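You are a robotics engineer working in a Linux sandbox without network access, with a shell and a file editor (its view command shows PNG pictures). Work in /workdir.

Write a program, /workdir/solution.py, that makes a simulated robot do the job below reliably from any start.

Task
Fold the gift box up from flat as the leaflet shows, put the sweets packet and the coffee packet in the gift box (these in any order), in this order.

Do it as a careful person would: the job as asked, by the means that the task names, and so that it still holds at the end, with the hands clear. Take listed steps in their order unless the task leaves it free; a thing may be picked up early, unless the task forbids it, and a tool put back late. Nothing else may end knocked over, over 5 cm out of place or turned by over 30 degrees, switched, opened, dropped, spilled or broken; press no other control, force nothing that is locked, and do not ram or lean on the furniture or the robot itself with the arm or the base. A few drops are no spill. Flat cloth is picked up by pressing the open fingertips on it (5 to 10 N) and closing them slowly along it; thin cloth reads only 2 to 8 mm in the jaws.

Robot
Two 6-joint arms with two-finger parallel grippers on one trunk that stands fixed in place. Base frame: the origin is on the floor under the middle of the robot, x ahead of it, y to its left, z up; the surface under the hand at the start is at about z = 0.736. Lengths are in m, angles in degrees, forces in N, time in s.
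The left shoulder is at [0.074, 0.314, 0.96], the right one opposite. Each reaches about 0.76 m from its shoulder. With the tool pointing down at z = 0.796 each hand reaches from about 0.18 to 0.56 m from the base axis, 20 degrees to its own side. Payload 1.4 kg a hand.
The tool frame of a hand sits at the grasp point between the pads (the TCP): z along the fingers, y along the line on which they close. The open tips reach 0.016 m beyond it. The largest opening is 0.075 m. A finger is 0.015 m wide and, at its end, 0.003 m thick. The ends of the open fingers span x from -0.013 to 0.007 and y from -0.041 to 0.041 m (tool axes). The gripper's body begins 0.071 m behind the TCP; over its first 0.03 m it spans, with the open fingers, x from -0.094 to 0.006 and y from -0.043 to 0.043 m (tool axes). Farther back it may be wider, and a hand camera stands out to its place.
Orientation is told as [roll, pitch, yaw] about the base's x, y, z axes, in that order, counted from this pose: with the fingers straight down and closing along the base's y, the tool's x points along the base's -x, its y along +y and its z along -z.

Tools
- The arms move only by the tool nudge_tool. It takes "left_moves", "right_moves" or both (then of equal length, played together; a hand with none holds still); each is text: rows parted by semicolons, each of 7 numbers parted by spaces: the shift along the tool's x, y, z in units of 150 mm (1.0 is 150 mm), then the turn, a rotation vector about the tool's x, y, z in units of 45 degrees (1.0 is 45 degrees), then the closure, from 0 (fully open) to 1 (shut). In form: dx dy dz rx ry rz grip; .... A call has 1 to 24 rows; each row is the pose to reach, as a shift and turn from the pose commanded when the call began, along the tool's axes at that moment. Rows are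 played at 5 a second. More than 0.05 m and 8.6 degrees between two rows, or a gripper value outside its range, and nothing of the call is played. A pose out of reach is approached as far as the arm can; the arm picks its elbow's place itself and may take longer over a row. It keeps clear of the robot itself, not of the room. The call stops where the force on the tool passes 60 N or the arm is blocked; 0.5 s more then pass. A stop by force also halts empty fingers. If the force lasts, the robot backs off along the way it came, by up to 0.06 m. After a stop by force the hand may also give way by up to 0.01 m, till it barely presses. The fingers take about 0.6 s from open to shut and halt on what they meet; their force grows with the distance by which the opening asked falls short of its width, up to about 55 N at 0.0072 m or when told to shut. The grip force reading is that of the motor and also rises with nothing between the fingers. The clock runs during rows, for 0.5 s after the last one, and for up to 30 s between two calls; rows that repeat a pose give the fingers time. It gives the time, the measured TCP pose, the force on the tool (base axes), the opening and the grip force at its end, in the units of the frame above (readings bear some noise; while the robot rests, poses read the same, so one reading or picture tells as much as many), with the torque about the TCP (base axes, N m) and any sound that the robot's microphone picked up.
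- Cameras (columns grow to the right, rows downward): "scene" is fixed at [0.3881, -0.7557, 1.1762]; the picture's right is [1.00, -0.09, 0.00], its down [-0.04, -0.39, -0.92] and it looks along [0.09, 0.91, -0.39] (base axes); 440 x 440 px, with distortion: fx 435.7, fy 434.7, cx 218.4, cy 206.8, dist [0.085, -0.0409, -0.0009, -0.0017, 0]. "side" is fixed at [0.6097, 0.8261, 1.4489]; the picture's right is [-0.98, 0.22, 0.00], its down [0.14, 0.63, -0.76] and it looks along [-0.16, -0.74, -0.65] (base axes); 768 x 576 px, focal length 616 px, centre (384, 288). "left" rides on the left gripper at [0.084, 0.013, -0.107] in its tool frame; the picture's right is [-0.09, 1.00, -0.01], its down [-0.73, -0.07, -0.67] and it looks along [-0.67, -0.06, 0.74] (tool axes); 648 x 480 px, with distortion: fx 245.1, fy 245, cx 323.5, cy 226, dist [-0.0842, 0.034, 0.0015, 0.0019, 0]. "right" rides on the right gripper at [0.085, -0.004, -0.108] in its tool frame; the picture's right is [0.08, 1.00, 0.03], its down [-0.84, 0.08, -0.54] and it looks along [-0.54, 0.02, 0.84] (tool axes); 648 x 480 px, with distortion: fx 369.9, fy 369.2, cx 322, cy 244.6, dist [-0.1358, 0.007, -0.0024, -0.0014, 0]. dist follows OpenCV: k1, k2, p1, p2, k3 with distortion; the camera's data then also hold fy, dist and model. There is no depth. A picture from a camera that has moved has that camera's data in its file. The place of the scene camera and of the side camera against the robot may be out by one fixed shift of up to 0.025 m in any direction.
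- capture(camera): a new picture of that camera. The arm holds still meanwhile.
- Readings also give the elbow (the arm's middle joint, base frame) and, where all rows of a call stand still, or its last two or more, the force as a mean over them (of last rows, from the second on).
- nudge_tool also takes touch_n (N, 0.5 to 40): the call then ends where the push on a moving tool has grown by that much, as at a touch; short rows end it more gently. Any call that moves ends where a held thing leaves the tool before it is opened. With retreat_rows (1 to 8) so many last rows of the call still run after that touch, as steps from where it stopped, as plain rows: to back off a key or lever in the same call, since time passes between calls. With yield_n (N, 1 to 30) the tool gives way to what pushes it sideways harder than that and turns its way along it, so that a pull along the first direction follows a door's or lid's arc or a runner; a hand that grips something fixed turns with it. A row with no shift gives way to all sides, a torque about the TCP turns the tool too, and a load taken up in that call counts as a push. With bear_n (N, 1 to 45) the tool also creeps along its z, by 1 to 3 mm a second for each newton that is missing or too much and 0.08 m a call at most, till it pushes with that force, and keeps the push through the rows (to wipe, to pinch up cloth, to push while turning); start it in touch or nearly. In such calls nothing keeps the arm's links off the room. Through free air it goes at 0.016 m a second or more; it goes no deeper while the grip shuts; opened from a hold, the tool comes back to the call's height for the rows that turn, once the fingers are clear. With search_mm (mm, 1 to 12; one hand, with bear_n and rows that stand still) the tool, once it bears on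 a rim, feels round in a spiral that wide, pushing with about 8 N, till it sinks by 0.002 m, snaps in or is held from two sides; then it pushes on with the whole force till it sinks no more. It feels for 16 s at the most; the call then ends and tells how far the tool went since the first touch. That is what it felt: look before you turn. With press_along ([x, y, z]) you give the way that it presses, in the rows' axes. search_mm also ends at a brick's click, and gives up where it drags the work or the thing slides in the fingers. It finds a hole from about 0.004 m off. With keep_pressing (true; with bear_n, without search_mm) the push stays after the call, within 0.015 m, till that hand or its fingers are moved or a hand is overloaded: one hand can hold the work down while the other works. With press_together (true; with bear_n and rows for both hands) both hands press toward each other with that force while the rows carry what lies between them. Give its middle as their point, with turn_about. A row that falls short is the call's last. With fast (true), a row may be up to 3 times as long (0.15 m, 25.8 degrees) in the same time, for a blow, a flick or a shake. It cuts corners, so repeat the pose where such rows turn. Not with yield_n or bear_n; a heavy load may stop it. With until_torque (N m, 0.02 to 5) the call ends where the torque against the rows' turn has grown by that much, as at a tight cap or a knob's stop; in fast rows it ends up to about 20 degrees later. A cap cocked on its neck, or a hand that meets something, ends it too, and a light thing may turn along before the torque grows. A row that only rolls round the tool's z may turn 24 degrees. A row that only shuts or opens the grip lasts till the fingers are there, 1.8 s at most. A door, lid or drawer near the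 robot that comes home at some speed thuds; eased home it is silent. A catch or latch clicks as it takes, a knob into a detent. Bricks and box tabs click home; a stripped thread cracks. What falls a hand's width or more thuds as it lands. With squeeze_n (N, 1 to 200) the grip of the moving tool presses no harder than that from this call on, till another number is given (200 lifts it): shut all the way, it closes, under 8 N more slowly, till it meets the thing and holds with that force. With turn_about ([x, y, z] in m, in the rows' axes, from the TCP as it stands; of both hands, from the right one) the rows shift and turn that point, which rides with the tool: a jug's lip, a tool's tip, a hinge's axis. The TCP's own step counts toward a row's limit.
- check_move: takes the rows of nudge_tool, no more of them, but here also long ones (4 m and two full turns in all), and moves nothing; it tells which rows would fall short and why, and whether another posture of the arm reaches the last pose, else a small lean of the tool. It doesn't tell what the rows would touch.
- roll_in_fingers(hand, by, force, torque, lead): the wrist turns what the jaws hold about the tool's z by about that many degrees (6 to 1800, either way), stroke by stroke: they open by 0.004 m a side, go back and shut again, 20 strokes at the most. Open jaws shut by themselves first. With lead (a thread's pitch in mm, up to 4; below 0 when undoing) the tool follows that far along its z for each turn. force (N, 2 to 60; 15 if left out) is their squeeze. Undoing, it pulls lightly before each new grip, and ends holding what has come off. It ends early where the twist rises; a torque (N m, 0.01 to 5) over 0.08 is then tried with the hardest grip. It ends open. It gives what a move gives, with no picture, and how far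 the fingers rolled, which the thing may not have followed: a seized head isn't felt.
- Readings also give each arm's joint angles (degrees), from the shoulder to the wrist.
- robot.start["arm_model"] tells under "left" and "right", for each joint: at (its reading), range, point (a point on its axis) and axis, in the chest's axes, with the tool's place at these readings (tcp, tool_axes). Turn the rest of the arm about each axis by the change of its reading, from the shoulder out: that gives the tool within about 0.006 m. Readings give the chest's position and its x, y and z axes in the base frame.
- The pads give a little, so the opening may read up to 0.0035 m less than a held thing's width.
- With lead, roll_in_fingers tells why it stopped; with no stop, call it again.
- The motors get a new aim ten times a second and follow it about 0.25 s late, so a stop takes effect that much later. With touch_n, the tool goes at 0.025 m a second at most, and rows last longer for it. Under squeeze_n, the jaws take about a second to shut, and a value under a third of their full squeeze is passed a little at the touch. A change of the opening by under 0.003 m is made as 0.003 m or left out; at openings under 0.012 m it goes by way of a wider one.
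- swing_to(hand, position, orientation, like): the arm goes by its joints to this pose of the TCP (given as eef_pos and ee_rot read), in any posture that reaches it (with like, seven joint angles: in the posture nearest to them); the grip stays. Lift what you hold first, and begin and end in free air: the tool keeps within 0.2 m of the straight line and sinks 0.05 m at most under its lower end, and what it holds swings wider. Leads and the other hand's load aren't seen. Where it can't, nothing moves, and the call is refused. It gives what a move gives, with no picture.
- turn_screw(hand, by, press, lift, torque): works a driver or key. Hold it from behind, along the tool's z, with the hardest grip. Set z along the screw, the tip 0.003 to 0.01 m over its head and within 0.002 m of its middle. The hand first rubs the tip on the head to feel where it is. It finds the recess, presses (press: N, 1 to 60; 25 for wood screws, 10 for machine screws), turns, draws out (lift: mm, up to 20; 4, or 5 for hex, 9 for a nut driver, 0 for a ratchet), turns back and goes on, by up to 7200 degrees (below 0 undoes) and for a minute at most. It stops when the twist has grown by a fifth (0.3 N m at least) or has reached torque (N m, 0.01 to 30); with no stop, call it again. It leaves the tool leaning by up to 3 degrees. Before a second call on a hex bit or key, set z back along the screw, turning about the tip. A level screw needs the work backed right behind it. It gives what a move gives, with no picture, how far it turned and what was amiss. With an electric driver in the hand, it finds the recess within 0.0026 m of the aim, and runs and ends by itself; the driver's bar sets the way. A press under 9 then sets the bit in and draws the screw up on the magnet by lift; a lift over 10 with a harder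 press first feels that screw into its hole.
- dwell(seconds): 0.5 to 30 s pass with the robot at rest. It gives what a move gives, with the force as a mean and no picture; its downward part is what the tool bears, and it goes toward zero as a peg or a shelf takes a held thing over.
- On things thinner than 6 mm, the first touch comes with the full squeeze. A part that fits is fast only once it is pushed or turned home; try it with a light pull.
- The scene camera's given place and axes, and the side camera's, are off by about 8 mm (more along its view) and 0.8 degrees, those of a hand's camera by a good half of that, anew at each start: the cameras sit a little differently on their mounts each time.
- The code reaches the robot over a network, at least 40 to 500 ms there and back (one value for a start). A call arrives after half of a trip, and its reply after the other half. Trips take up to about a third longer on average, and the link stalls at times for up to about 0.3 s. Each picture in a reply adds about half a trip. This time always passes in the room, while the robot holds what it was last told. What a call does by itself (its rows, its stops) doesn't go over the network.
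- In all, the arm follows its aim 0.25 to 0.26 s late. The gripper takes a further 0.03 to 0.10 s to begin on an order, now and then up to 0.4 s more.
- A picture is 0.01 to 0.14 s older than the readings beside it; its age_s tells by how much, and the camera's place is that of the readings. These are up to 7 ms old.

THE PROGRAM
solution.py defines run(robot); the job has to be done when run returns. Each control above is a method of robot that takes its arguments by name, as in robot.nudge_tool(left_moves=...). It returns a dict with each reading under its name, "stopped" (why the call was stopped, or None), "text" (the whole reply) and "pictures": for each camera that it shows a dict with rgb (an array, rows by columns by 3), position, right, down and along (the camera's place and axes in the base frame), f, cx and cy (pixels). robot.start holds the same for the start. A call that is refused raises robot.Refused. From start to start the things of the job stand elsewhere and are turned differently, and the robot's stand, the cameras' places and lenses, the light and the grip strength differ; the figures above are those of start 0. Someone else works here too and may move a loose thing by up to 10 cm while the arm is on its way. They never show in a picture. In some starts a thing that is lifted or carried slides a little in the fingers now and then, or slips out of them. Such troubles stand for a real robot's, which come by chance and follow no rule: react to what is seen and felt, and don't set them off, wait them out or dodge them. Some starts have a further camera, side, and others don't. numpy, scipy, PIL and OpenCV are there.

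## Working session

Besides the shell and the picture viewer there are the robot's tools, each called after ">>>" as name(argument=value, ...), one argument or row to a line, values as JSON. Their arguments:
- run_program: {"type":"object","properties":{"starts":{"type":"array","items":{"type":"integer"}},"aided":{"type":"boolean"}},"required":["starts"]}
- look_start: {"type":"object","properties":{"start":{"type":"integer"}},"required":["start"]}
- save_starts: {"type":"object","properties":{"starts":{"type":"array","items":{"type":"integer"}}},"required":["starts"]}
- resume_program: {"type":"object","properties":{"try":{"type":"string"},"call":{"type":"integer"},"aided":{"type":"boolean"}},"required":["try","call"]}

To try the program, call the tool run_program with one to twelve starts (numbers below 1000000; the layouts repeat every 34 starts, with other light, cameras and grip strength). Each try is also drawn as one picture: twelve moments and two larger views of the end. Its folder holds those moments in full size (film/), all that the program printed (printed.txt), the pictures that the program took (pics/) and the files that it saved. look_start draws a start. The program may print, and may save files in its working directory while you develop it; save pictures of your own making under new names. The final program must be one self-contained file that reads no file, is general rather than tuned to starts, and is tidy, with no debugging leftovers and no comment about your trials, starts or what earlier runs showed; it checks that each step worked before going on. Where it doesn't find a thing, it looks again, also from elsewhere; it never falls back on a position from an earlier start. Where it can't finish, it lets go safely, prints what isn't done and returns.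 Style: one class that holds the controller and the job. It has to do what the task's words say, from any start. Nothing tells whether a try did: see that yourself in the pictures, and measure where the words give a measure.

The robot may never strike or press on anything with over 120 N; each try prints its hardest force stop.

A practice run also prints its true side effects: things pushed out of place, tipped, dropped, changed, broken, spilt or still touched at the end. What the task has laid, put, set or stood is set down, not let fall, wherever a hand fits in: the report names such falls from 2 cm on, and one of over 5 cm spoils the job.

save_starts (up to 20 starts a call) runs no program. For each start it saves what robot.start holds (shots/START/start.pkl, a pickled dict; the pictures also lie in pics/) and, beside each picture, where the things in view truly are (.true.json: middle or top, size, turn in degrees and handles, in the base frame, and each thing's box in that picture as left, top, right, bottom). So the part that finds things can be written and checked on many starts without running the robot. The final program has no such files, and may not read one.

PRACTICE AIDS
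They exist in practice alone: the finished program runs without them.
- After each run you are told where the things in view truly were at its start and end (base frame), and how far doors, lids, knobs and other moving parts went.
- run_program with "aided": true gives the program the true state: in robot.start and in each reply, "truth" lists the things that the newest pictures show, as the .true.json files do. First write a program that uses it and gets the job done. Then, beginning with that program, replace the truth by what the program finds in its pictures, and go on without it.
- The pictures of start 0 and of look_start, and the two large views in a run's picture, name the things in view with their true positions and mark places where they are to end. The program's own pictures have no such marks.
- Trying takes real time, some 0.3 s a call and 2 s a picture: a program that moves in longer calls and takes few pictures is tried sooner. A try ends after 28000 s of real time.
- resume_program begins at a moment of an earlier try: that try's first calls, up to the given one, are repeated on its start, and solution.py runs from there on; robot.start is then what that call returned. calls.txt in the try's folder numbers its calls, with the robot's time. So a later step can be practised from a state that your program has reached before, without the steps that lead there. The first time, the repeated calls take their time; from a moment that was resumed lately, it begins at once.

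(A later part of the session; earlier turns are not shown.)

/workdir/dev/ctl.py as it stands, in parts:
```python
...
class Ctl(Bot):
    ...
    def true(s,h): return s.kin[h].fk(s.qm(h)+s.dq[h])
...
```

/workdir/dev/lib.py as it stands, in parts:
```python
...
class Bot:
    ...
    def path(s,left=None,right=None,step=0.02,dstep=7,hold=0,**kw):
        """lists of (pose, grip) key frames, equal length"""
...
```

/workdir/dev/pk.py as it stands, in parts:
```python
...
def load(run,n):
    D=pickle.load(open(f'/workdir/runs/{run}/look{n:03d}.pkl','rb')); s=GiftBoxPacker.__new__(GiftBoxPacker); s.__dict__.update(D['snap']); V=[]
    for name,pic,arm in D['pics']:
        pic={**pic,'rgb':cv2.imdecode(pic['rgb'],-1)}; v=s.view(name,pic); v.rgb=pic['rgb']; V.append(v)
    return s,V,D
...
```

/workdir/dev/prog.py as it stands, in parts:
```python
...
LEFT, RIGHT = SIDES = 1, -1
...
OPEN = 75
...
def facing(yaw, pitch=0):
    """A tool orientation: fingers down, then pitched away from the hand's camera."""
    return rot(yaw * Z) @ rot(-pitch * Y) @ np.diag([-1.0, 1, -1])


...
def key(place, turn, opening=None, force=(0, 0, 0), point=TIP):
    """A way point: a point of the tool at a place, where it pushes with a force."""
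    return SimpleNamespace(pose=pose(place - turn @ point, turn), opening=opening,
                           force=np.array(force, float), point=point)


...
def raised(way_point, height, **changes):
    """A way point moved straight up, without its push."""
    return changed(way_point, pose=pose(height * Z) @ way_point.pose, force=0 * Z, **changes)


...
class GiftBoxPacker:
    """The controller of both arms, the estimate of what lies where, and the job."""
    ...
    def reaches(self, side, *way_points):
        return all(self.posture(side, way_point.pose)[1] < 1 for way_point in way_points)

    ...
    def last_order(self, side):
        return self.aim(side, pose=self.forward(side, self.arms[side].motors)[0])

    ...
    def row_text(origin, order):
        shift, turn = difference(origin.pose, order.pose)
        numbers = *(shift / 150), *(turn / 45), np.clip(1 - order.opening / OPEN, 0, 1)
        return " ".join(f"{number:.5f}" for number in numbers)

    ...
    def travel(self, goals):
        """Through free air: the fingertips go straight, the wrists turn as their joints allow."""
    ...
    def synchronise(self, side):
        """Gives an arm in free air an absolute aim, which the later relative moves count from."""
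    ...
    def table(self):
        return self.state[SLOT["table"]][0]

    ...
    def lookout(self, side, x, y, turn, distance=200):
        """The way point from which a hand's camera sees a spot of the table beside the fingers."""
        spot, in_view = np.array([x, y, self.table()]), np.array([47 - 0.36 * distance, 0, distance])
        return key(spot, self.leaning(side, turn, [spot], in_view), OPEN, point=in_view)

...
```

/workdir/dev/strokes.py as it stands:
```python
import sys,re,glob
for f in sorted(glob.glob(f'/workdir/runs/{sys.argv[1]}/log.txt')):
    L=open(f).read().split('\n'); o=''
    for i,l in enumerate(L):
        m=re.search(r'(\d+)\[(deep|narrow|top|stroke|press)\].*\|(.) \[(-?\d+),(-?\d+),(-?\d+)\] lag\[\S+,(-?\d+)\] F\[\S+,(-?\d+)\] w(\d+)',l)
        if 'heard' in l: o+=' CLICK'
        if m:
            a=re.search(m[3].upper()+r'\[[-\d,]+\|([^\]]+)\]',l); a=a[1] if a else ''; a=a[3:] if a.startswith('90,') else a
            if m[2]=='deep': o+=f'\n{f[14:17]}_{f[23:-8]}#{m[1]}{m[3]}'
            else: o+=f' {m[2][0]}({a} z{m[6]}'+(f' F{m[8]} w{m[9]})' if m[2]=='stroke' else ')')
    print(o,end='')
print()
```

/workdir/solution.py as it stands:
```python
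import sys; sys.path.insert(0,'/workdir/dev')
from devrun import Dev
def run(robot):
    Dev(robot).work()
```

>>> run_program(
  starts=[1,9,10,11,12,13],
  aided=true,
)

```text
start 1: the program ran to its end; ended at 789 s after 422 calls; force stops 0; side effects: none; picture: runs/063_start1/film.png
truly, at the start (base frame, m): gift box middle [0.428, 0.153, 0.742], turned -74.0 degrees; sweets packet middle [0.223, 0.39, 0.757], turned -158.0 degrees; gift box inside top [0.431, 0.155, 0.744], turned -74.0 degrees; coffee packet middle [0.407, -0.134, 0.759], turned -11.0 degrees; gift box right front ear middle [0.375, -0.002, 0.742], turned to 0.0 degrees (shut 90.0, open 0.0); gift box front wall middle [0.336, 0.127, 0.742], turned to 0.0 degrees (shut 90.0, open 0.0); gift box left front ear middle [0.299, 0.256, 0.742], turned to 0.0 degrees (shut 90.0, open 0.0); gift box right outer wall middle [0.466, 0.021, 0.742], turned to 0.0 degrees (shut 90.0, open 0.0); gift box left wall top middle [0.38, 0.316, 0.742], turned to 0.0 degrees (shut 90.0, open 0.0); gift box left inner wall middle [0.371, 0.347, 0.742], turned to 0.0 degrees (shut 90.0, open 0.0); gift box left outer wall middle [0.389, 0.285, 0.742], turned to 0.0 degrees (shut 90.0, open 0.0); gift box right wall top middle [0.475, -0.01, 0.742], turned to 0.0 degrees (shut 90.0, open 0.0); gift box right inner wall middle [0.484, -0.04, 0.742], turned to 0.0 degrees (shut 90.0, open 0.0); gift box left back ear middle [0.48, 0.309, 0.742], turned to 0.0 degrees (shut 90.0, open 0.0); gift box right back ear middle [0.556, 0.051, 0.742], turned to 0.0 degrees (shut 90.0, open 0.0); gift box back wall middle [0.519, 0.18, 0.742], turned to 0.0 degrees (shut 90.0, open 0.0)
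truly, at the end (base frame, m): gift box middle [0.391, 0.001, 0.742], turned -90.0 degrees; sweets packet middle [0.223, 0.39, 0.757], turned -158.0 degrees; gift box inside top [0.395, 0.001, 0.744], turned -90.0 degrees; coffee packet middle [0.454, -0.368, 0.759], turned 0.0 degrees; gift box right wall top middle [0.39, -0.104, 0.801], turned to 87.0 degrees (shut 90.0, open 0.0); gift box left wall top middle [0.391, 0.106, 0.8], turned to 90.7 degrees (shut 90.0, open 0.0); gift box right outer wall middle [0.39, -0.108, 0.772], turned to 89.5 degrees (shut 90.0, open 0.0); gift box left outer wall middle [0.391, 0.109, 0.772], turned to 89.5 degrees (shut 90.0, open 0.0); gift box right inner wall middle [0.39, -0.101, 0.772], turned to 92.3 degrees (shut 90.0, open 0.0); gift box left inner wall middle [0.391, 0.102, 0.772], turned to 88.6 degrees (shut 90.0, open 0.0); gift box right back ear middle [0.427, -0.105, 0.77], turned to 89.6 degrees (shut 90.0, open 0.0); gift box right front ear middle [0.353, -0.104, 0.77], turned to 89.6 degrees (shut 90.0, open 0.0); gift box left front ear middle [0.354, 0.106, 0.77], turned to 89.6 degrees (shut 90.0, open 0.0); gift box left back ear middle [0.428, 0.106, 0.77], turned to 89.6 degrees (shut 90.0, open 0.0); gift box back wall middle [0.457, 0.0, 0.771], turned to 89.4 degrees (shut 90.0, open 0.0); gift box front wall middle [0.324, 0.001, 0.771], turned to 89.4 degrees (shut 90.0, open 0.0)
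truly, parts that move: gift box right front ear turns from 90 (shut) to 0 (open) degrees: 0 at the start, -27.6 to 145.6 on the way, 89.6 at the end; gift box front wall turns from 90 (shut) to 0 (open) degrees: 0 at the start, 0 to 148 on the way, 89.4 at the end; gift box left front ear turns from 90 (shut) to 0 (open) degrees: 0 at the start, -27.6 to 144.3 on the way, 89.6 at the end; gift box right outer wall turns from 90 (shut) to 0 (open) degrees: 0 at the start, 0 to 90.5 on the way, 89.5 at the end; gift box left wall top turns from 90 (shut) to 0 (open) degrees: 0 at the start, 0 to 98.4 on the way, 90.7 at the end; gift box left inner wall turns from 90 (shut) to 0 (open) degrees: 0 at the start, 0 to 106.3 on the way, 88.6 at the end; gift box left outer wall turns from 90 (shut) to 0 (open) degrees: 0 at the start, 0 to 90.4 on the way, 89.5 at the end; gift box right wall top turns from 90 (shut) to 0 (open) degrees: 0 at the start, 0 to 87.3 on the way, 87 at the end

start 9: the program ran to its end; ended at 117 s after 80 calls; force stops 0; side effects: none; picture: runs/063_start9/film.png
truly, at the start (base frame, m): gift box middle [0.44, -0.061, 0.736], turned 133.0 degrees; sweets packet middle [0.23, 0.28, 0.75], turned -165.0 degrees; gift box inside top [0.438, -0.063, 0.737], turned 133.0 degrees; coffee packet middle [0.448, -0.308, 0.751], turned 111.0 degrees; gift box right wall top middle [0.325, 0.064, 0.736], turned to 0.0 degrees (shut 90.0, open 0.0); gift box right outer wall middle [0.347, 0.04, 0.736], turned to 0.0 degrees (shut 90.0, open 0.0); gift box right inner wall middle [0.303, 0.087, 0.736], turned to 0.0 degrees (shut 90.0, open 0.0); gift box right front ear middle [0.418, 0.102, 0.736], turned to 0.0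 degrees (shut 90.0, open 0.0); gift box right back ear middle [0.28, -0.026, 0.736], turned to 0.0 degrees (shut 90.0, open 0.0); gift box front wall middle [0.511, 0.005, 0.736], turned to 0.0 degrees (shut 90.0, open 0.0); gift box back wall middle [0.37, -0.126, 0.736], turned to 0.0 degrees (shut 90.0, open 0.0); gift box left outer wall middle [0.534, -0.161, 0.736], turned to 0.0 degrees (shut 90.0, open 0.0); gift box left front ear middle [0.601, -0.095, 0.736], turned to 0.0 degrees (shut 90.0, open 0.0); gift box left back ear middle [0.463, -0.223, 0.736], turned to 0.0 degrees (shut 90.0, open 0.0); gift box left wall top middle [0.556, -0.185, 0.736], turned to 0.0 degrees (shut 90.0, open 0.0); gift box left inner wall middle [0.578, -0.208, 0.736], turned to 0.0 degrees (shut 90.0, open 0.0)
truly, at the end (base frame, m): gift box middle [0.44, -0.061, 0.736], turned 133.0 degrees; sweets packet middle [0.23, 0.28, 0.75], turned -165.0 degrees; gift box inside top [0.438, -0.063, 0.737], turned 133.0 degrees; coffee packet middle [0.448, -0.308, 0.751], turned 111.0 degrees; gift box right front ear middle [0.418, 0.102, 0.736], turned to 0.0 degrees (shut 90.0, open 0.0); gift box left back ear middle [0.463, -0.223, 0.736], turned to 0.0 degrees (shut 90.0, open 0.0); gift box right outer wall middle [0.347, 0.04, 0.736], turned to 0.0 degrees (shut 90.0, open 0.0); gift box right wall top middle [0.325, 0.064, 0.736], turned to 0.0 degrees (shut 90.0, open 0.0); gift box left outer wall middle [0.534, -0.161, 0.736], turned to 0.0 degrees (shut 90.0, open 0.0); gift box left wall top middle [0.556, -0.185, 0.736], turned to 0.0 degrees (shut 90.0, open 0.0); gift box front wall middle [0.511, 0.005, 0.736], turned to 0.0 degrees (shut 90.0, open 0.0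); gift box right inner wall middle [0.303, 0.087, 0.736], turned to 0.0 degrees (shut 90.0, open 0.0); gift box left inner wall middle [0.578, -0.208, 0.736], turned to 0.0 degrees (shut 90.0, open 0.0); gift box back wall middle [0.37, -0.126, 0.736], turned to 0.0 degrees (shut 90.0, open 0.0); gift box right back ear middle [0.28, -0.026, 0.736], turned to 0.0 degrees (shut 90.0, open 0.0); gift box left front ear middle [0.601, -0.095, 0.736], turned to 0.0 degrees (shut 90.0, open 0.0)
truly, parts that move: gift box right wall top turns from 90 (shut) to 0 (open) degrees: 0 at the start, 0 to 0 on the way, 0 at the end; gift box right outer wall turns from 90 (shut) to 0 (open) degrees: 0 at the start, 0 to 0 on the way, 0 at the end; gift box right inner wall turns from 90 (shut) to 0 (open) degrees: 0 at the start, 0 to 0 on the way, 0 at the end; gift box right front ear turns from 90 (shut) to 0 (open) degrees: 0 at the start, 0 to 0 on the way, 0 at the end; gift box right back ear turns from 90 (shut) to 0 (open) degrees: 0 at the start, 0 to 0 on the way, 0 at the end; gift box front wall turns from 90 (shut) to 0 (open) degrees: 0 at the start, 0 to 0 on the way, 0 at the end; gift box back wall turns from 90 (shut) to 0 (open) degrees: 0 at the start, 0 to 0 on the way, 0 at the end; gift box left outer wall turns from 90 (shut) to 0 (open) degrees: 0 at the start, 0 to 0 on the way, 0 at the end

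start 10: the program ran to its end; ended at 687 s after 411 calls; force stops 0; side effects: none; picture: runs/063_start10/film.png
truly, at the start (base frame, m): gift box middle [0.431, -0.025, 0.747], turned -32.0 degrees; sweets packet middle [0.373, 0.372, 0.761], turned 62.0 degrees; gift box inside top [0.433, -0.021, 0.749], turned -32.0 degrees; coffee packet middle [0.383, -0.257, 0.762], turned 35.0 degrees; gift box front wall middle [0.38, -0.105, 0.747], turned to 0.0 degrees (shut 90.0, open 0.0); gift box left back ear middle [0.368, 0.127, 0.747], turned to 0.0 degrees (shut 90.0, open 0.0); gift box left wall top middle [0.288, 0.067, 0.747], turned to 0.0 degrees (shut 90.0, open 0.0); gift box left inner wall middle [0.261, 0.084, 0.747], turned to 0.0 degrees (shut 90.0, open 0.0); gift box left outer wall middle [0.315, 0.049, 0.747], turned to 0.0 degrees (shut 90.0, open 0.0); gift box left front ear middle [0.267, -0.032, 0.747], turned to 0.0 degrees (shut 90.0, open 0.0); gift box right front ear middle [0.494, -0.176, 0.747], turned to 0.0 degrees (shut 90.0, open 0.0); gift box back wall middle [0.483, 0.056, 0.747], turned to 0.0 degrees (shut 90.0, open 0.0); gift box right outer wall middle [0.547, -0.098, 0.747], turned to 0.0 degrees (shut 90.0, open 0.0); gift box right wall top middle [0.575, -0.116, 0.747], turned to 0.0 degrees (shut 90.0, open 0.0); gift box right inner wall middle [0.601, -0.133, 0.747], turned to 0.0 degrees (shut 90.0, open 0.0); gift box right back ear middle [0.596, -0.017, 0.747], turned to 0.0 degrees (shut 90.0, open 0.0)
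truly, at the end (base frame, m): gift box middle [0.391, 0.002, 0.747], turned -91.0 degrees; sweets packet middle [0.386, 0.048, 0.764], turned 0.0 degrees; gift box inside top [0.395, 0.002, 0.749], turned -91.0 degrees; coffee packet middle [0.395, -0.044, 0.765], turned -1.0 degrees; gift box right wall top middle [0.39, -0.103, 0.806], turned to 86.2 degrees (shut 90.0, open 0.0); gift box left wall top middle [0.392, 0.107, 0.805], turned to 91.4 degrees (shut 90.0, open 0.0); gift box right outer wall middle [0.39, -0.107, 0.777], turned to 89.5 degrees (shut 90.0, open 0.0); gift box left outer wall middle [0.392, 0.11, 0.777], turned to 89.5 degrees (shut 90.0, open 0.0); gift box right inner wall middle [0.39, -0.1, 0.777], turned to 93.1 degrees (shut 90.0, open 0.0); gift box right back ear middle [0.427, -0.104, 0.775], turned to 89.6 degrees (shut 90.0, open 0.0); gift box left inner wall middle [0.392, 0.103, 0.777], turned to 87.9 degrees (shut 90.0, open 0.0); gift box right front ear middle [0.353, -0.103, 0.775], turned to 89.6 degrees (shut 90.0, open 0.0); gift box left front ear middle [0.355, 0.107, 0.775], turned to 89.6 degrees (shut 90.0, open 0.0); gift box left back ear middle [0.429, 0.107, 0.775], turned to 89.6 degrees (shut 90.0, open 0.0); gift box back wall middle [0.458, 0.001, 0.776], turned to 89.2 degrees (shut 90.0, open 0.0); gift box front wall middle [0.324, 0.002, 0.776], turned to 89.4 degrees (shut 90.0, open 0.0)
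truly, parts that move: gift box front wall turns from 90 (shut) to 0 (open) degrees: 0 at the start, 0 to 147.7 on the way, 89.4 at the end; gift box left back ear turns from 90 (shut) to 0 (open) degrees: 0 at the start, 0 to 156.4 on the way, 89.6 at the end; gift box left wall top turns from 90 (shut) to 0 (open) degrees: 0 at the start, 0 to 98.6 on the way, 91.4 at the end; gift box left inner wall turns from 90 (shut) to 0 (open) degrees: 0 at the start, 0 to 107.4 on the way, 87.9 at the end; gift box left outer wall turns from 90 (shut) to 0 (open) degrees: 0 at the start, 0 to 90.4 on the way, 89.5 at the end; gift box left front ear turns from 90 (shut) to 0 (open) degrees: 0 at the start, -25 to 147.2 on the way, 89.6 at the end; gift box right front ear turns from 90 (shut) to 0 (open) degrees: 0 at the start, -25 to 146.2 on the way, 89.6 at the end; gift box back wall turns from 90 (shut) to 0 (open) degrees: 0 at the start, 0 to 112 on the way, 89.2 at the end

start 11: the program ran to its end; ended at 623 s after 374 calls; force stops 0; side effects: none; picture: runs/063_start11/film.png
truly, at the start (base frame, m): gift box middle [0.369, -0.134, 0.736], turned 64.0 degrees; sweets packet middle [0.308, 0.24, 0.75], turned -121.0 degrees; gift box inside top [0.365, -0.132, 0.737], turned 64.0 degrees; coffee packet middle [0.34, -0.505, 0.752], turned 122.0 degrees; gift box left front ear middle [0.393, -0.297, 0.736], turned to 0.0 degrees (shut 90.0, open 0.0); gift box right back ear middle [0.344, 0.028, 0.736], turned to 0.0 degrees (shut 90.0, open 0.0); gift box left wall top middle [0.293, -0.286, 0.736], turned to 0.0 degrees (shut 90.0, open 0.0); gift box left outer wall middle [0.307, -0.257, 0.736], turned to 0.0 degrees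 (shut 90.0, open 0.0); gift box left inner wall middle [0.279, -0.315, 0.736], turned to 0.0 degrees (shut 90.0, open 0.0); gift box back wall middle [0.283, -0.092, 0.736], turned to 0.0 degrees (shut 90.0, open 0.0); gift box right outer wall middle [0.43, -0.011, 0.736], turned to 0.0 degrees (shut 90.0, open 0.0); gift box front wall middle [0.454, -0.177, 0.736], turned to 0.0 degrees (shut 90.0, open 0.0); gift box right wall top middle [0.444, 0.018, 0.736], turned to 0.0 degrees (shut 90.0, open 0.0); gift box right inner wall middle [0.458, 0.047, 0.736], turned to 0.0 degrees (shut 90.0, open 0.0); gift box left back ear middle [0.224, -0.213, 0.736], turned to 0.0 degrees (shut 90.0, open 0.0); gift box right front ear middle [0.513, -0.055, 0.736], turned to 0.0 degrees (shut 90.0, open 0.0)
truly, at the end (base frame, m): gift box middle [0.39, -0.006, 0.736], turned 89.0 degrees; sweets packet middle [0.379, 0.041, 0.753], turned 179.0 degrees; gift box inside top [0.386, -0.006, 0.737], turned 89.0 degrees; coffee packet middle [0.383, -0.052, 0.755], turned 179.0 degrees; gift box left wall top middle [0.388, -0.111, 0.794], turned to 92.0 degrees (shut 90.0, open 0.0); gift box right wall top middle [0.392, 0.099, 0.794], turned to 86.5 degrees (shut 90.0, open 0.0); gift box left outer wall middle [0.388, -0.115, 0.765], turned to 89.5 degrees (shut 90.0, open 0.0); gift box left inner wall middle [0.388, -0.108, 0.765], turned to 87.3 degrees (shut 90.0, open 0.0); gift box right outer wall middle [0.392, 0.102, 0.765], turned to 89.5 degrees (shut 90.0, open 0.0); gift box left front ear middle [0.425, -0.112, 0.764], turned to 89.6 degrees (shut 90.0, open 0.0); gift box left back ear middle [0.351, -0.111, 0.764], turned to 89.6 degrees (shut 90.0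, open 0.0); gift box right inner wall middle [0.392, 0.095, 0.766], turned to 92.8 degrees (shut 90.0, open 0.0); gift box right back ear middle [0.355, 0.1, 0.764], turned to 89.6 degrees (shut 90.0, open 0.0); gift box right front ear middle [0.429, 0.098, 0.764], turned to 89.6 degrees (shut 90.0, open 0.0); gift box front wall middle [0.457, -0.007, 0.765], turned to 89.2 degrees (shut 90.0, open 0.0); gift box back wall middle [0.323, -0.005, 0.765], turned to 89.4 degrees (shut 90.0, open 0.0)
truly, parts that move: gift box left front ear turns from 90 (shut) to 0 (open) degrees: 0 at the start, 0 to 157.3 on the way, 89.6 at the end; gift box right back ear turns from 90 (shut) to 0 (open) degrees: 0 at the start, -27.5 to 145.9 on the way, 89.6 at the end; gift box left wall top turns from 90 (shut) to 0 (open) degrees: 0 at the start, -1.4 to 98.4 on the way, 92 at the end; gift box left outer wall turns from 90 (shut) to 0 (open) degrees: 0 at the start, 0 to 90.5 on the way, 89.5 at the end; gift box left inner wall turns from 90 (shut) to 0 (open) degrees: 0 at the start, -1.2 to 105.9 on the way, 87.3 at the end; gift box back wall turns from 90 (shut) to 0 (open) degrees: 0 at the start, 0 to 148.5 on the way, 89.4 at the end; gift box right outer wall turns from 90 (shut) to 0 (open) degrees: 0 at the start, 0 to 89.7 on the way, 89.5 at the end; gift box front wall turns from 90 (shut) to 0 (open) degrees: 0 at the start, 0 to 112.5 on the way, 89.2 at the end

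start 12: the program ran to its end; ended at 657 s after 436 calls; force stops 0; side effects: none; picture: runs/063_start12/film.png
truly, at the start (base frame, m): gift box middle [0.429, -0.135, 0.736], turned -115.0 degrees; sweets packet middle [0.39, 0.258, 0.748], turned -81.0 degrees; gift box inside top [0.432, -0.137, 0.737], turned -115.0 degrees; coffee packet middle [0.4, -0.447, 0.753], turned -7.0 degrees; gift box left front ear middle [0.401, 0.027, 0.736], turned to 0.0 degrees (shut 90.0, open 0.0); gift box front wall middle [0.342, -0.094, 0.736], turned to 0.0 degrees (shut 90.0, open 0.0); gift box left outer wall middle [0.488, -0.011, 0.736], turned to 0.0 degrees (shut 90.0, open 0.0); gift box left wall top middle [0.502, 0.018, 0.736], turned to 0.0 degrees (shut 90.0, open 0.0); gift box right inner wall middle [0.342, -0.317, 0.736], turned to 0.0 degrees (shut 90.0, open 0.0); gift box left inner wall middle [0.515, 0.047, 0.736], turned to 0.0 degrees (shut 90.0, open 0.0); gift box right wall top middle [0.356, -0.288, 0.736], turned to 0.0 degrees (shut 90.0, open 0.0); gift box right front ear middle [0.286, -0.216, 0.736], turned to 0.0 degrees (shut 90.0, open 0.0); gift box right outer wall middle [0.37, -0.259, 0.736], turned to 0.0 degrees (shut 90.0, open 0.0); gift box left back ear middle [0.572, -0.054, 0.736], turned to 0.0 degrees (shut 90.0, open 0.0); gift box right back ear middle [0.456, -0.297, 0.736], turned to 0.0 degrees (shut 90.0, open 0.0); gift box back wall middle [0.515, -0.176, 0.736], turned to 0.0 degrees (shut 90.0, open 0.0)
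truly, at the end (base frame, m): gift box middle [0.395, -0.004, 0.736], turned -90.0 degrees; sweets packet middle [0.392, 0.043, 0.751], turned 0.0 degrees; gift box inside top [0.399, -0.004, 0.737], turned -90.0 degrees; coffee packet middle [0.393, -0.049, 0.755], turned 0.0 degrees; gift box right wall top middle [0.395, -0.109, 0.794], turned to 90.6 degrees (shut 90.0, open 0.0); gift box left wall top middle [0.396, 0.101, 0.794], turned to 87.4 degrees (shut 90.0, open 0.0); gift box right outer wall middle [0.395, -0.113, 0.765], turned to 89.5 degrees (shut 90.0, open 0.0); gift box right inner wall middle [0.395, -0.105, 0.765], turned to 88.7 degrees (shut 90.0, open 0.0); gift box right back ear middle [0.432, -0.109, 0.764], turned to 89.6 degrees (shut 90.0, open 0.0); gift box right front ear middle [0.358, -0.109, 0.764], turned to 89.6 degrees (shut 90.0, open 0.0); gift box left outer wall middle [0.396, 0.105, 0.765], turned to 89.5 degrees (shut 90.0, open 0.0); gift box left inner wall middle [0.396, 0.097, 0.766], turned to 91.9 degrees (shut 90.0, open 0.0); gift box left back ear middle [0.433, 0.101, 0.764], turned to 89.6 degrees (shut 90.0, open 0.0); gift box left front ear middle [0.359, 0.101, 0.764], turned to 89.6 degrees (shut 90.0, open 0.0); gift box back wall middle [0.462, -0.004, 0.765], turned to 89.1 degrees (shut 90.0, open 0.0); gift box front wall middle [0.328, -0.004, 0.765], turned to 89.4 degrees (shut 90.0, open 0.0)
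truly, parts that move: gift box left front ear turns from 90 (shut) to 0 (open) degrees: 0 at the start, -27.5 to 149.9 on the way, 89.6 at the end; gift box front wall turns from 90 (shut) to 0 (open) degrees: 0 at the start, 0 to 148 on the way, 89.4 at the end; gift box left outer wall turns from 90 (shut) to 0 (open) degrees: 0 at the start, 0 to 90.3 on the way, 89.5 at the end; gift box left wall top turns from 90 (shut) to 0 (open) degrees: 0 at the start, 0 to 98.4 on the way, 87.4 at the end; gift box right inner wall turns from 90 (shut) to 0 (open) degrees: 0 at the start, 0 to 110.2 on the way, 88.7 at the end; gift box left inner wall turns from 90 (shut) to 0 (open) degrees: 0 at the start, 0 to 110 on the way, 91.9 at the end; gift box right wall top turns from 90 (shut) to 0 (open) degrees: 0 at the start, 0 to 97.5 on the way, 90.6 at the end; gift box right front ear turns from 90 (shut) to 0 (open) degrees: 0 at the start, -27.5 to 147 on the way, 89.6 at the end

start 13: the program ran to its end; ended at 774 s after 409 calls; force stops 0; side effects: none; picture: runs/063_start13/film.png
truly, at the start (base frame, m): gift box middle [0.413, 0.05, 0.75], turned -40.0 degrees; sweets packet middle [0.377, 0.351, 0.765], turned -178.0 degrees; gift box inside top [0.416, 0.053, 0.752], turned -40.0 degrees; coffee packet middle [0.428, -0.286, 0.767], turned 20.0 degrees; gift box left outer wall middle [0.309, 0.139, 0.75], turned to 0.0 degrees (shut 90.0, open 0.0); gift box left wall top middle [0.284, 0.16, 0.75], turned to 0.0 degrees (shut 90.0, open 0.0); gift box left inner wall middle [0.26, 0.181, 0.75], turned to 0.0 degrees (shut 90.0, open 0.0); gift box left back ear middle [0.372, 0.209, 0.75], turned to 0.0 degrees (shut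 90.0, open 0.0); gift box left front ear middle [0.25, 0.066, 0.75], turned to 0.0 degrees (shut 90.0, open 0.0); gift box back wall middle [0.475, 0.123, 0.75], turned to 0.0 degrees (shut 90.0, open 0.0); gift box front wall middle [0.351, -0.023, 0.75], turned to 0.0 degrees (shut 90.0, open 0.0); gift box right outer wall middle [0.518, -0.039, 0.75], turned to 0.0 degrees (shut 90.0, open 0.0); gift box right back ear middle [0.577, 0.035, 0.75], turned to 0.0 degrees (shut 90.0, open 0.0); gift box right front ear middle [0.455, -0.109, 0.75], turned to 0.0 degrees (shut 90.0, open 0.0); gift box right wall top middle [0.543, -0.06, 0.75], turned to 0.0 degrees (shut 90.0, open 0.0); gift box right inner wall middle [0.567, -0.08, 0.75], turned to 0.0 degrees (shut 90.0, open 0.0)
truly, at the end (base frame, m): gift box middle [0.376, -0.012, 0.75], turned -92.0 degrees; sweets packet middle [0.373, 0.038, 0.768], turned 178.0 degrees; gift box inside top [0.38, -0.013, 0.752], turned -92.0 degrees; coffee packet middle [0.37, -0.055, 0.77], turned -2.0 degrees; gift box right wall top middle [0.372, -0.118, 0.808], turned to 93.6 degrees (shut 90.0, open 0.0); gift box left wall top middle [0.38, 0.093, 0.808], turned to 87.9 degrees (shut 90.0, open 0.0); gift box right outer wall middle [0.372, -0.121, 0.779], turned to 89.5 degrees (shut 90.0, open 0.0); gift box left outer wall middle [0.38, 0.096, 0.779], turned to 89.5 degrees (shut 90.0, open 0.0); gift box right inner wall middle [0.372, -0.114, 0.779], turned to 85.7 degrees (shut 90.0, open 0.0); gift box right back ear middle [0.409, -0.119, 0.778], turned to 89.6 degrees (shut 90.0, open 0.0); gift box right front ear middle [0.335, -0.116, 0.778], turned to 89.6 degrees (shut 90.0, open 0.0); gift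 box left inner wall middle [0.379, 0.089, 0.78], turned to 91.3 degrees (shut 90.0, open 0.0); gift box left front ear middle [0.343, 0.094, 0.778], turned to 89.6 degrees (shut 90.0, open 0.0); gift box left back ear middle [0.417, 0.091, 0.778], turned to 89.6 degrees (shut 90.0, open 0.0); gift box back wall middle [0.443, -0.015, 0.779], turned to 89.2 degrees (shut 90.0, open 0.0); gift box front wall middle [0.309, -0.01, 0.779], turned to 89.4 degrees (shut 90.0, open 0.0)
truly, parts that move: gift box left outer wall turns from 90 (shut) to 0 (open) degrees: 0 at the start, 0 to 90.1 on the way, 89.5 at the end; gift box left wall top turns from 90 (shut) to 0 (open) degrees: 0 at the start, 0 to 98.9 on the way, 87.9 at the end; gift box left inner wall turns from 90 (shut) to 0 (open) degrees: 0 at the start, 0 to 98.6 on the way, 91.3 at the end; gift box left back ear turns from 90 (shut) to 0 (open) degrees: 0 at the start, 0 to 159.1 on the way, 89.6 at the end; gift box left front ear turns from 90 (shut) to 0 (open) degrees: 0 at the start, -30.4 to 143.9 on the way, 89.6 at the end; gift box back wall turns from 90 (shut) to 0 (open) degrees: 0 at the start, 0 to 111.8 on the way, 89.2 at the end; gift box front wall turns from 90 (shut) to 0 (open) degrees: 0 at the start, -0.1 to 149.4 on the way, 89.4 at the end; gift box right outer wall turns from 90 (shut) to 0 (open) degrees: 0 at the start, 0 to 90.5 on the way, 89.5 at the end
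```

```bash
cd /workdir; python3 dev/sum.py 063; python3 dev/strokes.py '063*' | cut -c1-420
```

```text
1: edge 320 puttca:0 raislw:4 9 16 21 creanw:28 foldfle:38 foldnle:40 foldnre:43 foldfre:46 lockre:49 rollreo:50 <heard: click, click> lockle:68 rollleo:69 86 <heard: click, click> packp:100 <left (row 4: the arm would meet the robot's body; short by 0.003 m and 0.0 degrees)> {the robot is in its own way} 103 <left (row 1: the arm would meet the robot's body; short by 0.006 m and 3.0 degrees)> {the robot is in its own way} 107 <left (row 1: the arm would meet the robot's body; short by 0.007 m and 3.0 degrees)> {the robot is in its own way} 111 <left (row 1: the arm would meet the robot's body; short by 0.008 m and 4.0 degrees)> {the robot is in its own way} 115 GAVE UP 'dev limit' time 788 real 1189 cpu 36 qmin 0.82
10: edge 239 puttca:0 raislw:4 9 16 21 creanw:28 foldfle:39 foldnle:41 foldnre:44 foldfre:47 lockre:50 rollreo:51 <heard: click, click> lockle:65 rollleo:66 <heard: click, click> packp:81 87 DONE time 686 real 1080 cpu 37 qmin 0.85
11: edge 259 puttsa:0 raislw:4 9 16 21 creanw:28 foldfle:39 foldnle:41 foldnre:44 foldfre:47 lockre:50 rollreo:51 <heard: click, click> lockle:65 rollleo:66 <heard: click, click> packp:79 85 DONE time 622 real 985 cpu 28 qmin 0.73
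12: edge 330 puttsa:0 raislw:4 9 16 21 26 creanw:33 foldfle:42 foldnle:44 foldnre:47 foldfre:50 lockre:53 rollreo:54 <heard: click, click> lockle:70 rollleo:71 <heard: click, click> packp:88 94 DONE time 656 real 1047 cpu 37 qmin 0.76
13: edge 247 puttsa:0 puttca:4 raislw:8 13 18 25 30 creanw:37 foldfle:48 foldnle:50 foldnre:53 foldfre:56 lockre:59 rollreo:60 <heard: click, click> lockle:78 rollleo:79 <heard: click, click> packp:90 96 DONE time 772 real 1145 cpu 30 qmin 0.75
9: edge 290 puttsa:0 <left (row 4: the arm would meet the robot's body; short by 0.005 m and 0.0 degrees)> {the robot is in its own way} <left (row 10: the arm would meet the robot's body; short by 0.01 m and 0.0 degrees)> {the robot is in its own way} 1 <left (row 4: the arm would meet the robot's body; short by 0.006 m and 0.0 degrees)> {the robot is in its own way} <left (row 10: the arm would meet the robot's body; short by 0.012 m and 0.0 degrees)> {the robot is in its own way} 2 <left (row 4: the arm would meet the robot's body; short by 0.006 m and 0.0 degrees)> {the robot is in its own way} 3 <left (row 4: the arm would meet the robot's body; short by 0.005 m and 0.0 degrees)> {the robot is in its own way} GAVE UP putting the sweets aside did not succeed time 116 real 107 cpu 11 qmin 0.91

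063_1#56r n(70,106 z11) t(70,106 z19) s(79,102 z10 F6 w9) t(78,101 z32) s(79,100 z7 F4 w11) t(79,100 z33) s(80,99 z6 F4 w11) t(80,99 z32) CLICK s(80,99 z6 F5 w11) p(81,99 z57) p(87,92 z57)
063_1#76l n(1,0,0 z6) t(1,0,0 z35) s(1,0,0 z5 F3 w10) t(1,0,0 z35) s(1,0,0 z8 F4 w10) t(1,0,0 z33) s(1,0,0 z6 F3 w10) t(1,0,0 z33) s(1,0,0 z6 F3 w10)
063_1#92l n(70,106 z12) t(70,106 z19) s(74,106 z12 F6 w9) t(77,102 z32) CLICK s(82,99 z7 F4 w10) p(82,98 z58) p(91,89 z58)
063_10#57r n(72,103 z14) t(71,103 z21) s(72,108 z12 F8 w9) t(76,103 z33) CLICK s(82,98 z8 F4 w10) p(86,94 z57) p(86,93 z57)
063_10#73l n(70,107 z10) t(70,107 z34) s(80,100 z9 F5 w10) t(80,99 z32) CLICK s(82,97 z8 F4 w10) p(82,97 z59) p(92,88 z59)
063_11#57r n(71,105 z16) t(71,105 z19) s(74,106 z14 F7 w9) t(78,101 z30) CLICK s(82,98 z5 F3 w11) p(82,97 z59) p(92,87 z58)
063_11#73l n(70,106 z12) t(70,106 z22) CLICK s(80,100 z12 F6 w9) p(85,94 z56) p(86,93 z56)
063_12#60r n(70,108 z12) t(70,108 z31) s(70,110 z26 F13 w8) t(71,104 z24) s(75,105 z18 F9 w9) t(76,103 z32) CLICK s(81,99 z5 F4 w10) p(83,96 z60) p(91,89 z60)
063_12#78l n(70,108 z10) t(70,108 z33) s(70,110 z25 F16 w9) t(70,109 z30) s(74,106 z5 F3 w10) t(74,105 z32) CLICK s(80,99 z7 F4 w11) p(84,95 z57) p(87,92 z57)
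063_13#66r n(70,108 z13) t(70,108 z32) s(70,110 z7 F5 w9) t(70,109 z32) s(71,109 z14 F10 w9) t(70,109 z31) s(76,104 z6 F5 w8) t(77,102 z32) CLICK s(82,98 z5 F4 w10) p(89,91 z62) p(95,86 z60)
063_13#86l CLICK n(81,99 z11) p(87,92 z57) p(88,91 z57)
```

```bash
cd /workdir && python3 dev/sum.py 063 1 100 107; python3 dev/sum.py 063 9 0 1; python3 - <<'EOF'
import json,glob,numpy as np
for n in range(34):
    T={}
    for f in glob.glob(f'shots/{n}/**/*.true.json',recursive=True):
        J=json.load(open(f))
        for t in (J if isinstance(J,list) else J.get('things',J.get('truth',[]))): T[t['name']]=t
    o=f'{n}:'
    for k in('sweets packet','coffee packet'):
        if k in T:
            c=np.array(T[k]['centre'])*1e3; s=np.array([74,314*np.sign(c[1])]); d=c[:2]-s
            o+=f" {k[0]}({c[0]:.0f},{c[1]:.0f}) r{np.hypot(*d):.0f} rel{(T[k]['yaw']-np.degrees(np.arctan2(d[1],d[0]))+90)%180-90:.0f}"
    print(o,end=' | ')
EOF
```

```text
== 100 packing the packets
under40 sweets [221,398,22] 0.47 err[-2,8,0]
   !! left hand out of reach, approached as far as the arm can: row 4 (row 4: the arm would meet the robot's body; short by 0.003 m and 0.0 degrees)
PRINT Setback with packing the packets: the robot is in its own way
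look41 q0.95 [386,0,0] W[89,88] L[89,89|87,82,96] R[89,89|87,82,96] err[-5,-1,0] z-1 TRUE W[89,89] L[90,90|90,91,89] R[90,90|90,87,92]
  101[inbox sweets -0.30 -53 -90] m[0,0,0] W[89,89] L[90,90|90,91,89] R[90,90|90,87,92] |l [0,111,0] lag[-1,-1,0] F[-7,1,-2] w75
  102[inbox coffee -0.23 -51 -88] m[0,0,0] |l [0,111,0] lag[-1,-1,0] F[-7,1,-2] w75
find43 sweets [221,395,13] [0.52, 0.05] err[-2,5,-9]
find45 coffee [449,-372,3] [0.02, 0.54] err[-5,-4,3]
== 103 packing the packets
find50 sweets [222,393,26] [0.38, 0.02] err[-1,3,4]
under50 sweets [222,393,26] 0.02 err[-1,3,4]
under51 sweets [221,398,23] 0.45 err[-2,8,1]
  104[lowered] m[0,0,0] |l [-168,397,21] lag[0,-1,-2] F[0,0,4] w75
   !! left hand out of reach, approached as far as the arm can: row 1 (row 1: the arm would meet the robot's body; short by 0.006 m and 3.0 degrees)
PRINT Setback with packing the packets: the robot is in its own way
look52 q0.95 [386,0,-1] W[89,88] L[89,89|87,82,96] R[89,89|87,82,96] err[-5,-1,0] z-1 TRUE W[89,89] L[90,90|90,91,89] R[90,90|90,87,92]
  105[inbox sweets -0.29 -53 -90] m[0,0,0] |l [-3,111,0] lag[2,-1,0] F[-7,1,-2] w75
  106[inbox coffee -0.24 -51 -90] m[0,0,0] |l [-3,111,0] lag[2,-1,0] F[-7,1,-2] w75
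find54 sweets [220,391,19] [0.51, 0.05] err[-3,1,-3]
find56 coffee [448,-372,0] [0.01, 0.54] err[-6,-4,0]
== 107 packing the packets
under57 sweets [222,398,22] 0.37 err[-1,8,0]
== 0 putting the sweets aside
under10 sweets [240,281,16] 0.64 err[10,1,1]
   !! left hand out of reach, approached as far as the arm can: row 4 (row 4: the arm would meet the robot's body; short by 0.005 m and 0.0 degrees)
PRINT Setback with putting the sweets aside: the robot is in its own way
   !! left hand out of reach, approached as far as the arm can: row 10 (row 10: the arm would meet the robot's body; short by 0.01 m and 0.0 degrees)
PRINT While letting go: the robot is in its own way
look11 q0.93 [450,-62,43] W[0,0] err[10,-1,0] z2
find13 sweets [240,278,16] [0.33, 0.04] err[10,-2,1]
find15 coffee [457,-309,-71] [0.04, 0.73] err[9,-1,-2]
== 1 putting the sweets aside
under16 sweets [241,281,16] 0.64 err[11,1,1]
   !! left hand out of reach, approached as far as the arm can: row 4 (row 4: the arm would meet the robot's body; short by 0.006 m and 0.0 degrees)
PRINT Setback with putting the sweets aside: the robot is in its own way
   !! left hand out of reach, approached as far as the arm can: row 10 (row 10: the arm would meet the robot's body; short by 0.012 m and 0.0 degrees)
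PRINT While letting go: the robot is in its own way
look17 q0.93 [450,-61,43] W[0,0] err[10,0,0] z2
find19 sweets [240,278,16] [0.33, 0.04] err[10,-2,1]
find21 coffee [457,-308,-68] [0.04, 0.73] err[9,0,1]
0: s(522,420) r460 rel-27 c(474,-263) r403 rel5 | 1: s(223,390) r167 rel-5 c(407,-134) r379 rel-39 | 2: s(425,223) r363 rel-54 c(516,-419) r454 rel-36 | 3: s(427,441) r375 rel-51 c(510,-266) r439 rel28 | 4: s(253,223) r201 rel-68 c(424,-394) r359 rel41 | 5: s(505,144) r463 rel-38 c(339,-445) r296 rel28 | 6: s(553,420) r491 rel-78 c(625,-343) r552 rel-40 | 7: s(420,241) r354 rel20 c(451,-468) r407 rel-62 | 8: s(518,249) r449 rel-21 c(533,-456) r480 rel-59 | 9: s(230,280) r160 rel27 c(448,-308) r374 rel-70 | 10: s(373,372) r305 rel51 c(383,-257) r314 rel25 | 11: s(308,240) r245 rel77 c(340,-505) r327 rel-22 | 12: s(390,258) r321 rel-71 c(400,-447) r352 rel15 | 13: s(377,351) r305 rel-5 c(428,-286) r355 rel15 | 14: s(256,360) r188 rel23 c(495,-343) r422 rel-25 | 15: s(514,316) r440 rel72 c(379,-345) r307 rel11 | 16: s(455,266) r384 rel-20 c(431,-465) r388 rel63 | 17: s(575,279) r502 rel-85 c(529,-420) r467 rel54 | 18: s(373,129) r352 rel13 c(458,-465) r413 rel54 | 19: s(616,179) r559 rel57 c(678,-342) r605 rel72 | 20: s(537,130) r498 rel5 c(274,-425) r229 rel62 | 21: s(489,367) r418 rel-77 c(596,-278) r523 rel-81 | 22: s(348,305) r274 rel-12 c(245,-373) r181 rel1 | 23: s(345,299) r271 rel-32 c(441,-369) r371 rel-2 | 24: s(520,222) r455 rel-58 c(377,-386) r311 rel-2 | 25: s(509,112) r480 rel90 c(292,-464) r265 rel-16 | 26: s(428,265) r357 rel-6 c(432,-356) r360 rel-26 | 27: s(336,217) r279 rel45 c(491,-456) r441 rel81 | 28: s(424,450) r375 rel7 c(630,-187) r570 rel72 | 29: s(351,266) r281 rel21 c(348,-410) r290 rel-24 | 30: s(359,59) r382 rel52 c(347,-496) r328 rel30 | 31: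 s(596,130) r553 rel-64 c(409,-510) r388 rel29 | 32: s(374,245) r308 rel-46 c(405,-425) r349 rel-28 | 33: s(345,382) r279 rel59 c(550,-303) r476 rel65 | 
```

View /workdir/runs/063_start9/film.png

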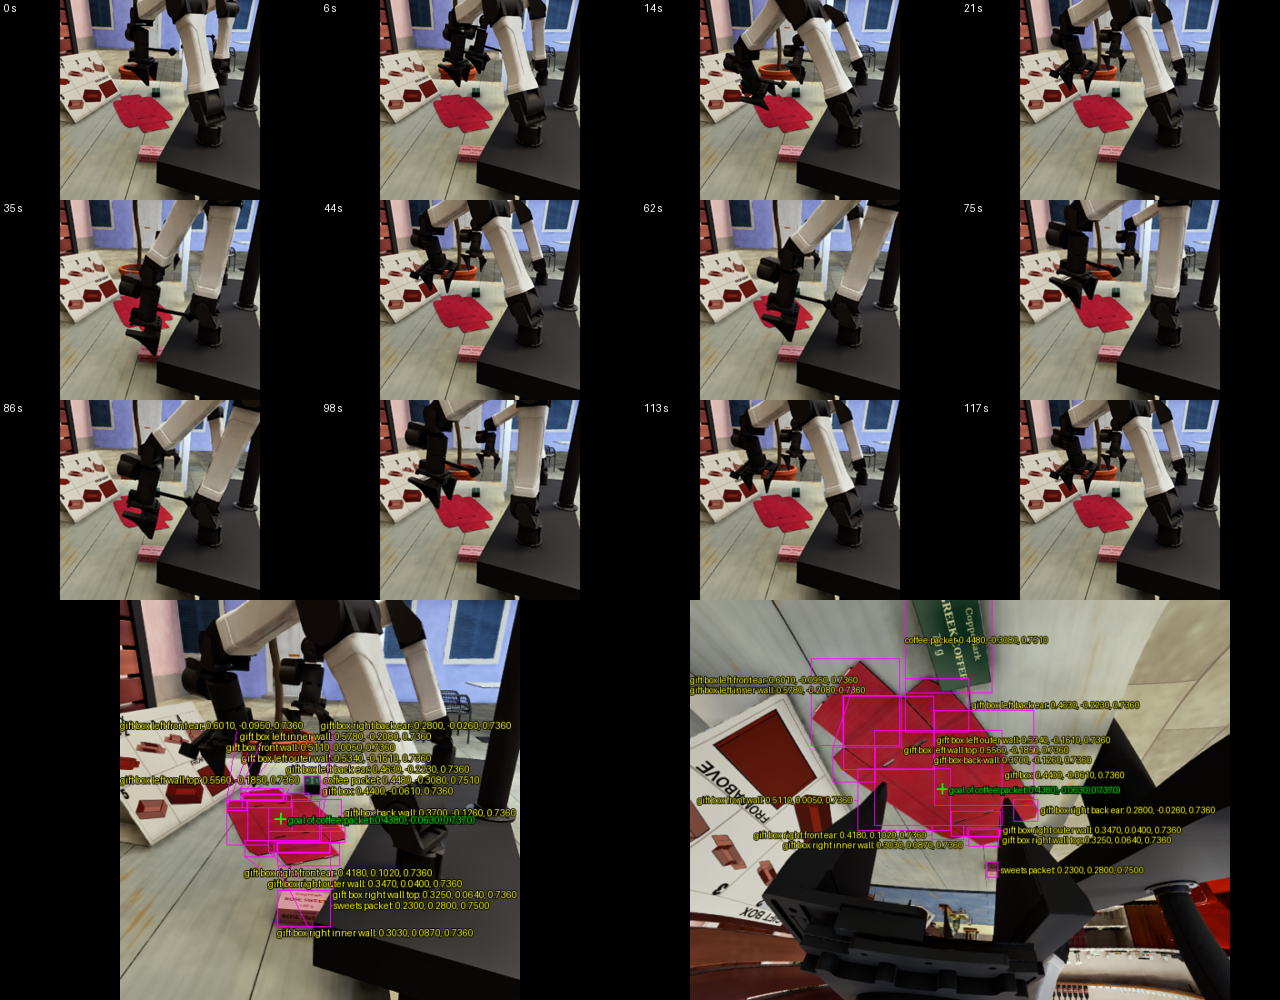

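```bash
cd /workdir && cat > tmp/chk.py <<'EOF'
import sys; sys.path.insert(0,'/workdir/dev')
from prog import *
def run(robot):
    s=GiftBoxPacker(robot); f=open('log.txt','w')
    for h in SIDES: s.synchronise(h)
    s.travel({LEFT:s.lookout(LEFT,400,314,facing(0,10)),RIGHT:s.lookout(RIGHT,400,-314,facing(0,10))})
    first=0
    for rel in (0,35,70,-35,-70):
      for pitch in (20,10,0,-10,-20):
        o=f'rel{rel} p{pitch}:'
        for r in range(120,261,20):
            g=key(np.array([74+r,314,s.table()+9]),facing(rel,pitch),OPEN)
            rows=[raised(g,80),g]
            R=robot.check_move(left_moves='; '.join(s.row_text(s.last_order(LEFT),x) for x in rows))
            t=R['text']
            if first<8: print({k:v for k,v in R.items() if k!='pictures'},file=f); first+=1
            o+=f" {r}"+('B' if 'would meet' in t else 'x' if 'short by' in t else '.')+('' if s.reaches(LEFT,*rows) else '!')
        print(o,file=f)
EOF
cp tmp/chk.py solution.py
```

```text
(no output)
```

>>> run_program(
  starts=[9],
  aided=true,
)

```text
start 9: the program ran to its end; ended at 41 s after 203 calls; force stops 0; side effects: none; picture: runs/064_start9/film.png
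truly, at the start (base frame, m): gift box middle [0.44, -0.061, 0.736], turned 133.0 degrees; sweets packet middle [0.23, 0.28, 0.75], turned -165.0 degrees; gift box inside top [0.438, -0.063, 0.737], turned 133.0 degrees; coffee packet middle [0.448, -0.308, 0.751], turned 111.0 degrees; gift box right wall top middle [0.325, 0.064, 0.736], turned to 0.0 degrees (shut 90.0, open 0.0); gift box right outer wall middle [0.347, 0.04, 0.736], turned to 0.0 degrees (shut 90.0, open 0.0); gift box right inner wall middle [0.303, 0.087, 0.736], turned to 0.0 degrees (shut 90.0, open 0.0); gift box right front ear middle [0.418, 0.102, 0.736], turned to 0.0 degrees (shut 90.0, open 0.0); gift box right back ear middle [0.28, -0.026, 0.736], turned to 0.0 degrees (shut 90.0, open 0.0); gift box front wall middle [0.511, 0.005, 0.736], turned to 0.0 degrees (shut 90.0, open 0.0); gift box back wall middle [0.37, -0.126, 0.736], turned to 0.0 degrees (shut 90.0, open 0.0); gift box left outer wall middle [0.534, -0.161, 0.736], turned to 0.0 degrees (shut 90.0, open 0.0); gift box left front ear middle [0.601, -0.095, 0.736], turned to 0.0 degrees (shut 90.0, open 0.0); gift box left back ear middle [0.463, -0.223, 0.736], turned to 0.0 degrees (shut 90.0, open 0.0); gift box left wall top middle [0.556, -0.185, 0.736], turned to 0.0 degrees (shut 90.0, open 0.0); gift box left inner wall middle [0.578, -0.208, 0.736], turned to 0.0 degrees (shut 90.0, open 0.0)
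truly, at the end (base frame, m): gift box middle [0.44, -0.061, 0.736], turned 133.0 degrees; sweets packet middle [0.23, 0.28, 0.75], turned -165.0 degrees; gift box inside top [0.438, -0.063, 0.737], turned 133.0 degrees; coffee packet middle [0.448, -0.308, 0.751], turned 111.0 degrees; gift box left back ear middle [0.463, -0.223, 0.736], turned to 0.0 degrees (shut 90.0, open 0.0); gift box back wall middle [0.37, -0.126, 0.736], turned to 0.0 degrees (shut 90.0, open 0.0); gift box right front ear middle [0.418, 0.102, 0.736], turned to 0.0 degrees (shut 90.0, open 0.0); gift box right inner wall middle [0.303, 0.087, 0.736], turned to 0.0 degrees (shut 90.0, open 0.0); gift box left outer wall middle [0.534, -0.161, 0.736], turned to 0.0 degrees (shut 90.0, open 0.0); gift box right wall top middle [0.325, 0.064, 0.736], turned to 0.0 degrees (shut 90.0, open 0.0); gift box left wall top middle [0.556, -0.185, 0.736], turned to 0.0 degrees (shut 90.0, open 0.0); gift box left inner wall middle [0.578, -0.208, 0.736], turned to 0.0 degrees (shut 90.0, open 0.0); gift box right outer wall middle [0.347, 0.04, 0.736], turned to 0.0 degrees (shut 90.0, open 0.0); gift box right back ear middle [0.28, -0.026, 0.736], turned to 0.0 degrees (shut 90.0, open 0.0); gift box left front ear middle [0.601, -0.095, 0.736], turned to 0.0 degrees (shut 90.0, open 0.0); gift box front wall middle [0.511, 0.005, 0.736], turned to 0.0 degrees (shut 90.0, open 0.0)
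truly, parts that move: gift box right wall top turns from 90 (shut) to 0 (open) degrees: 0 at the start, 0 to 0 on the way, 0 at the end; gift box right outer wall turns from 90 (shut) to 0 (open) degrees: 0 at the start, 0 to 0 on the way, 0 at the end; gift box right inner wall turns from 90 (shut) to 0 (open) degrees: 0 at the start, 0 to 0 on the way, 0 at the end; gift box right front ear turns from 90 (shut) to 0 (open) degrees: 0 at the start, 0 to 0 on the way, 0 at the end; gift box right back ear turns from 90 (shut) to 0 (open) degrees: 0 at the start, 0 to 0 on the way, 0 at the end; gift box front wall turns from 90 (shut) to 0 (open) degrees: 0 at the start, 0 to 0 on the way, 0 at the end; gift box back wall turns from 90 (shut) to 0 (open) degrees: 0 at the start, 0 to 0 on the way, 0 at the end; gift box left outer wall turns from 90 (shut) to 0 (open) degrees: 0 at the start, 0 to 0 on the way, 0 at the end
```

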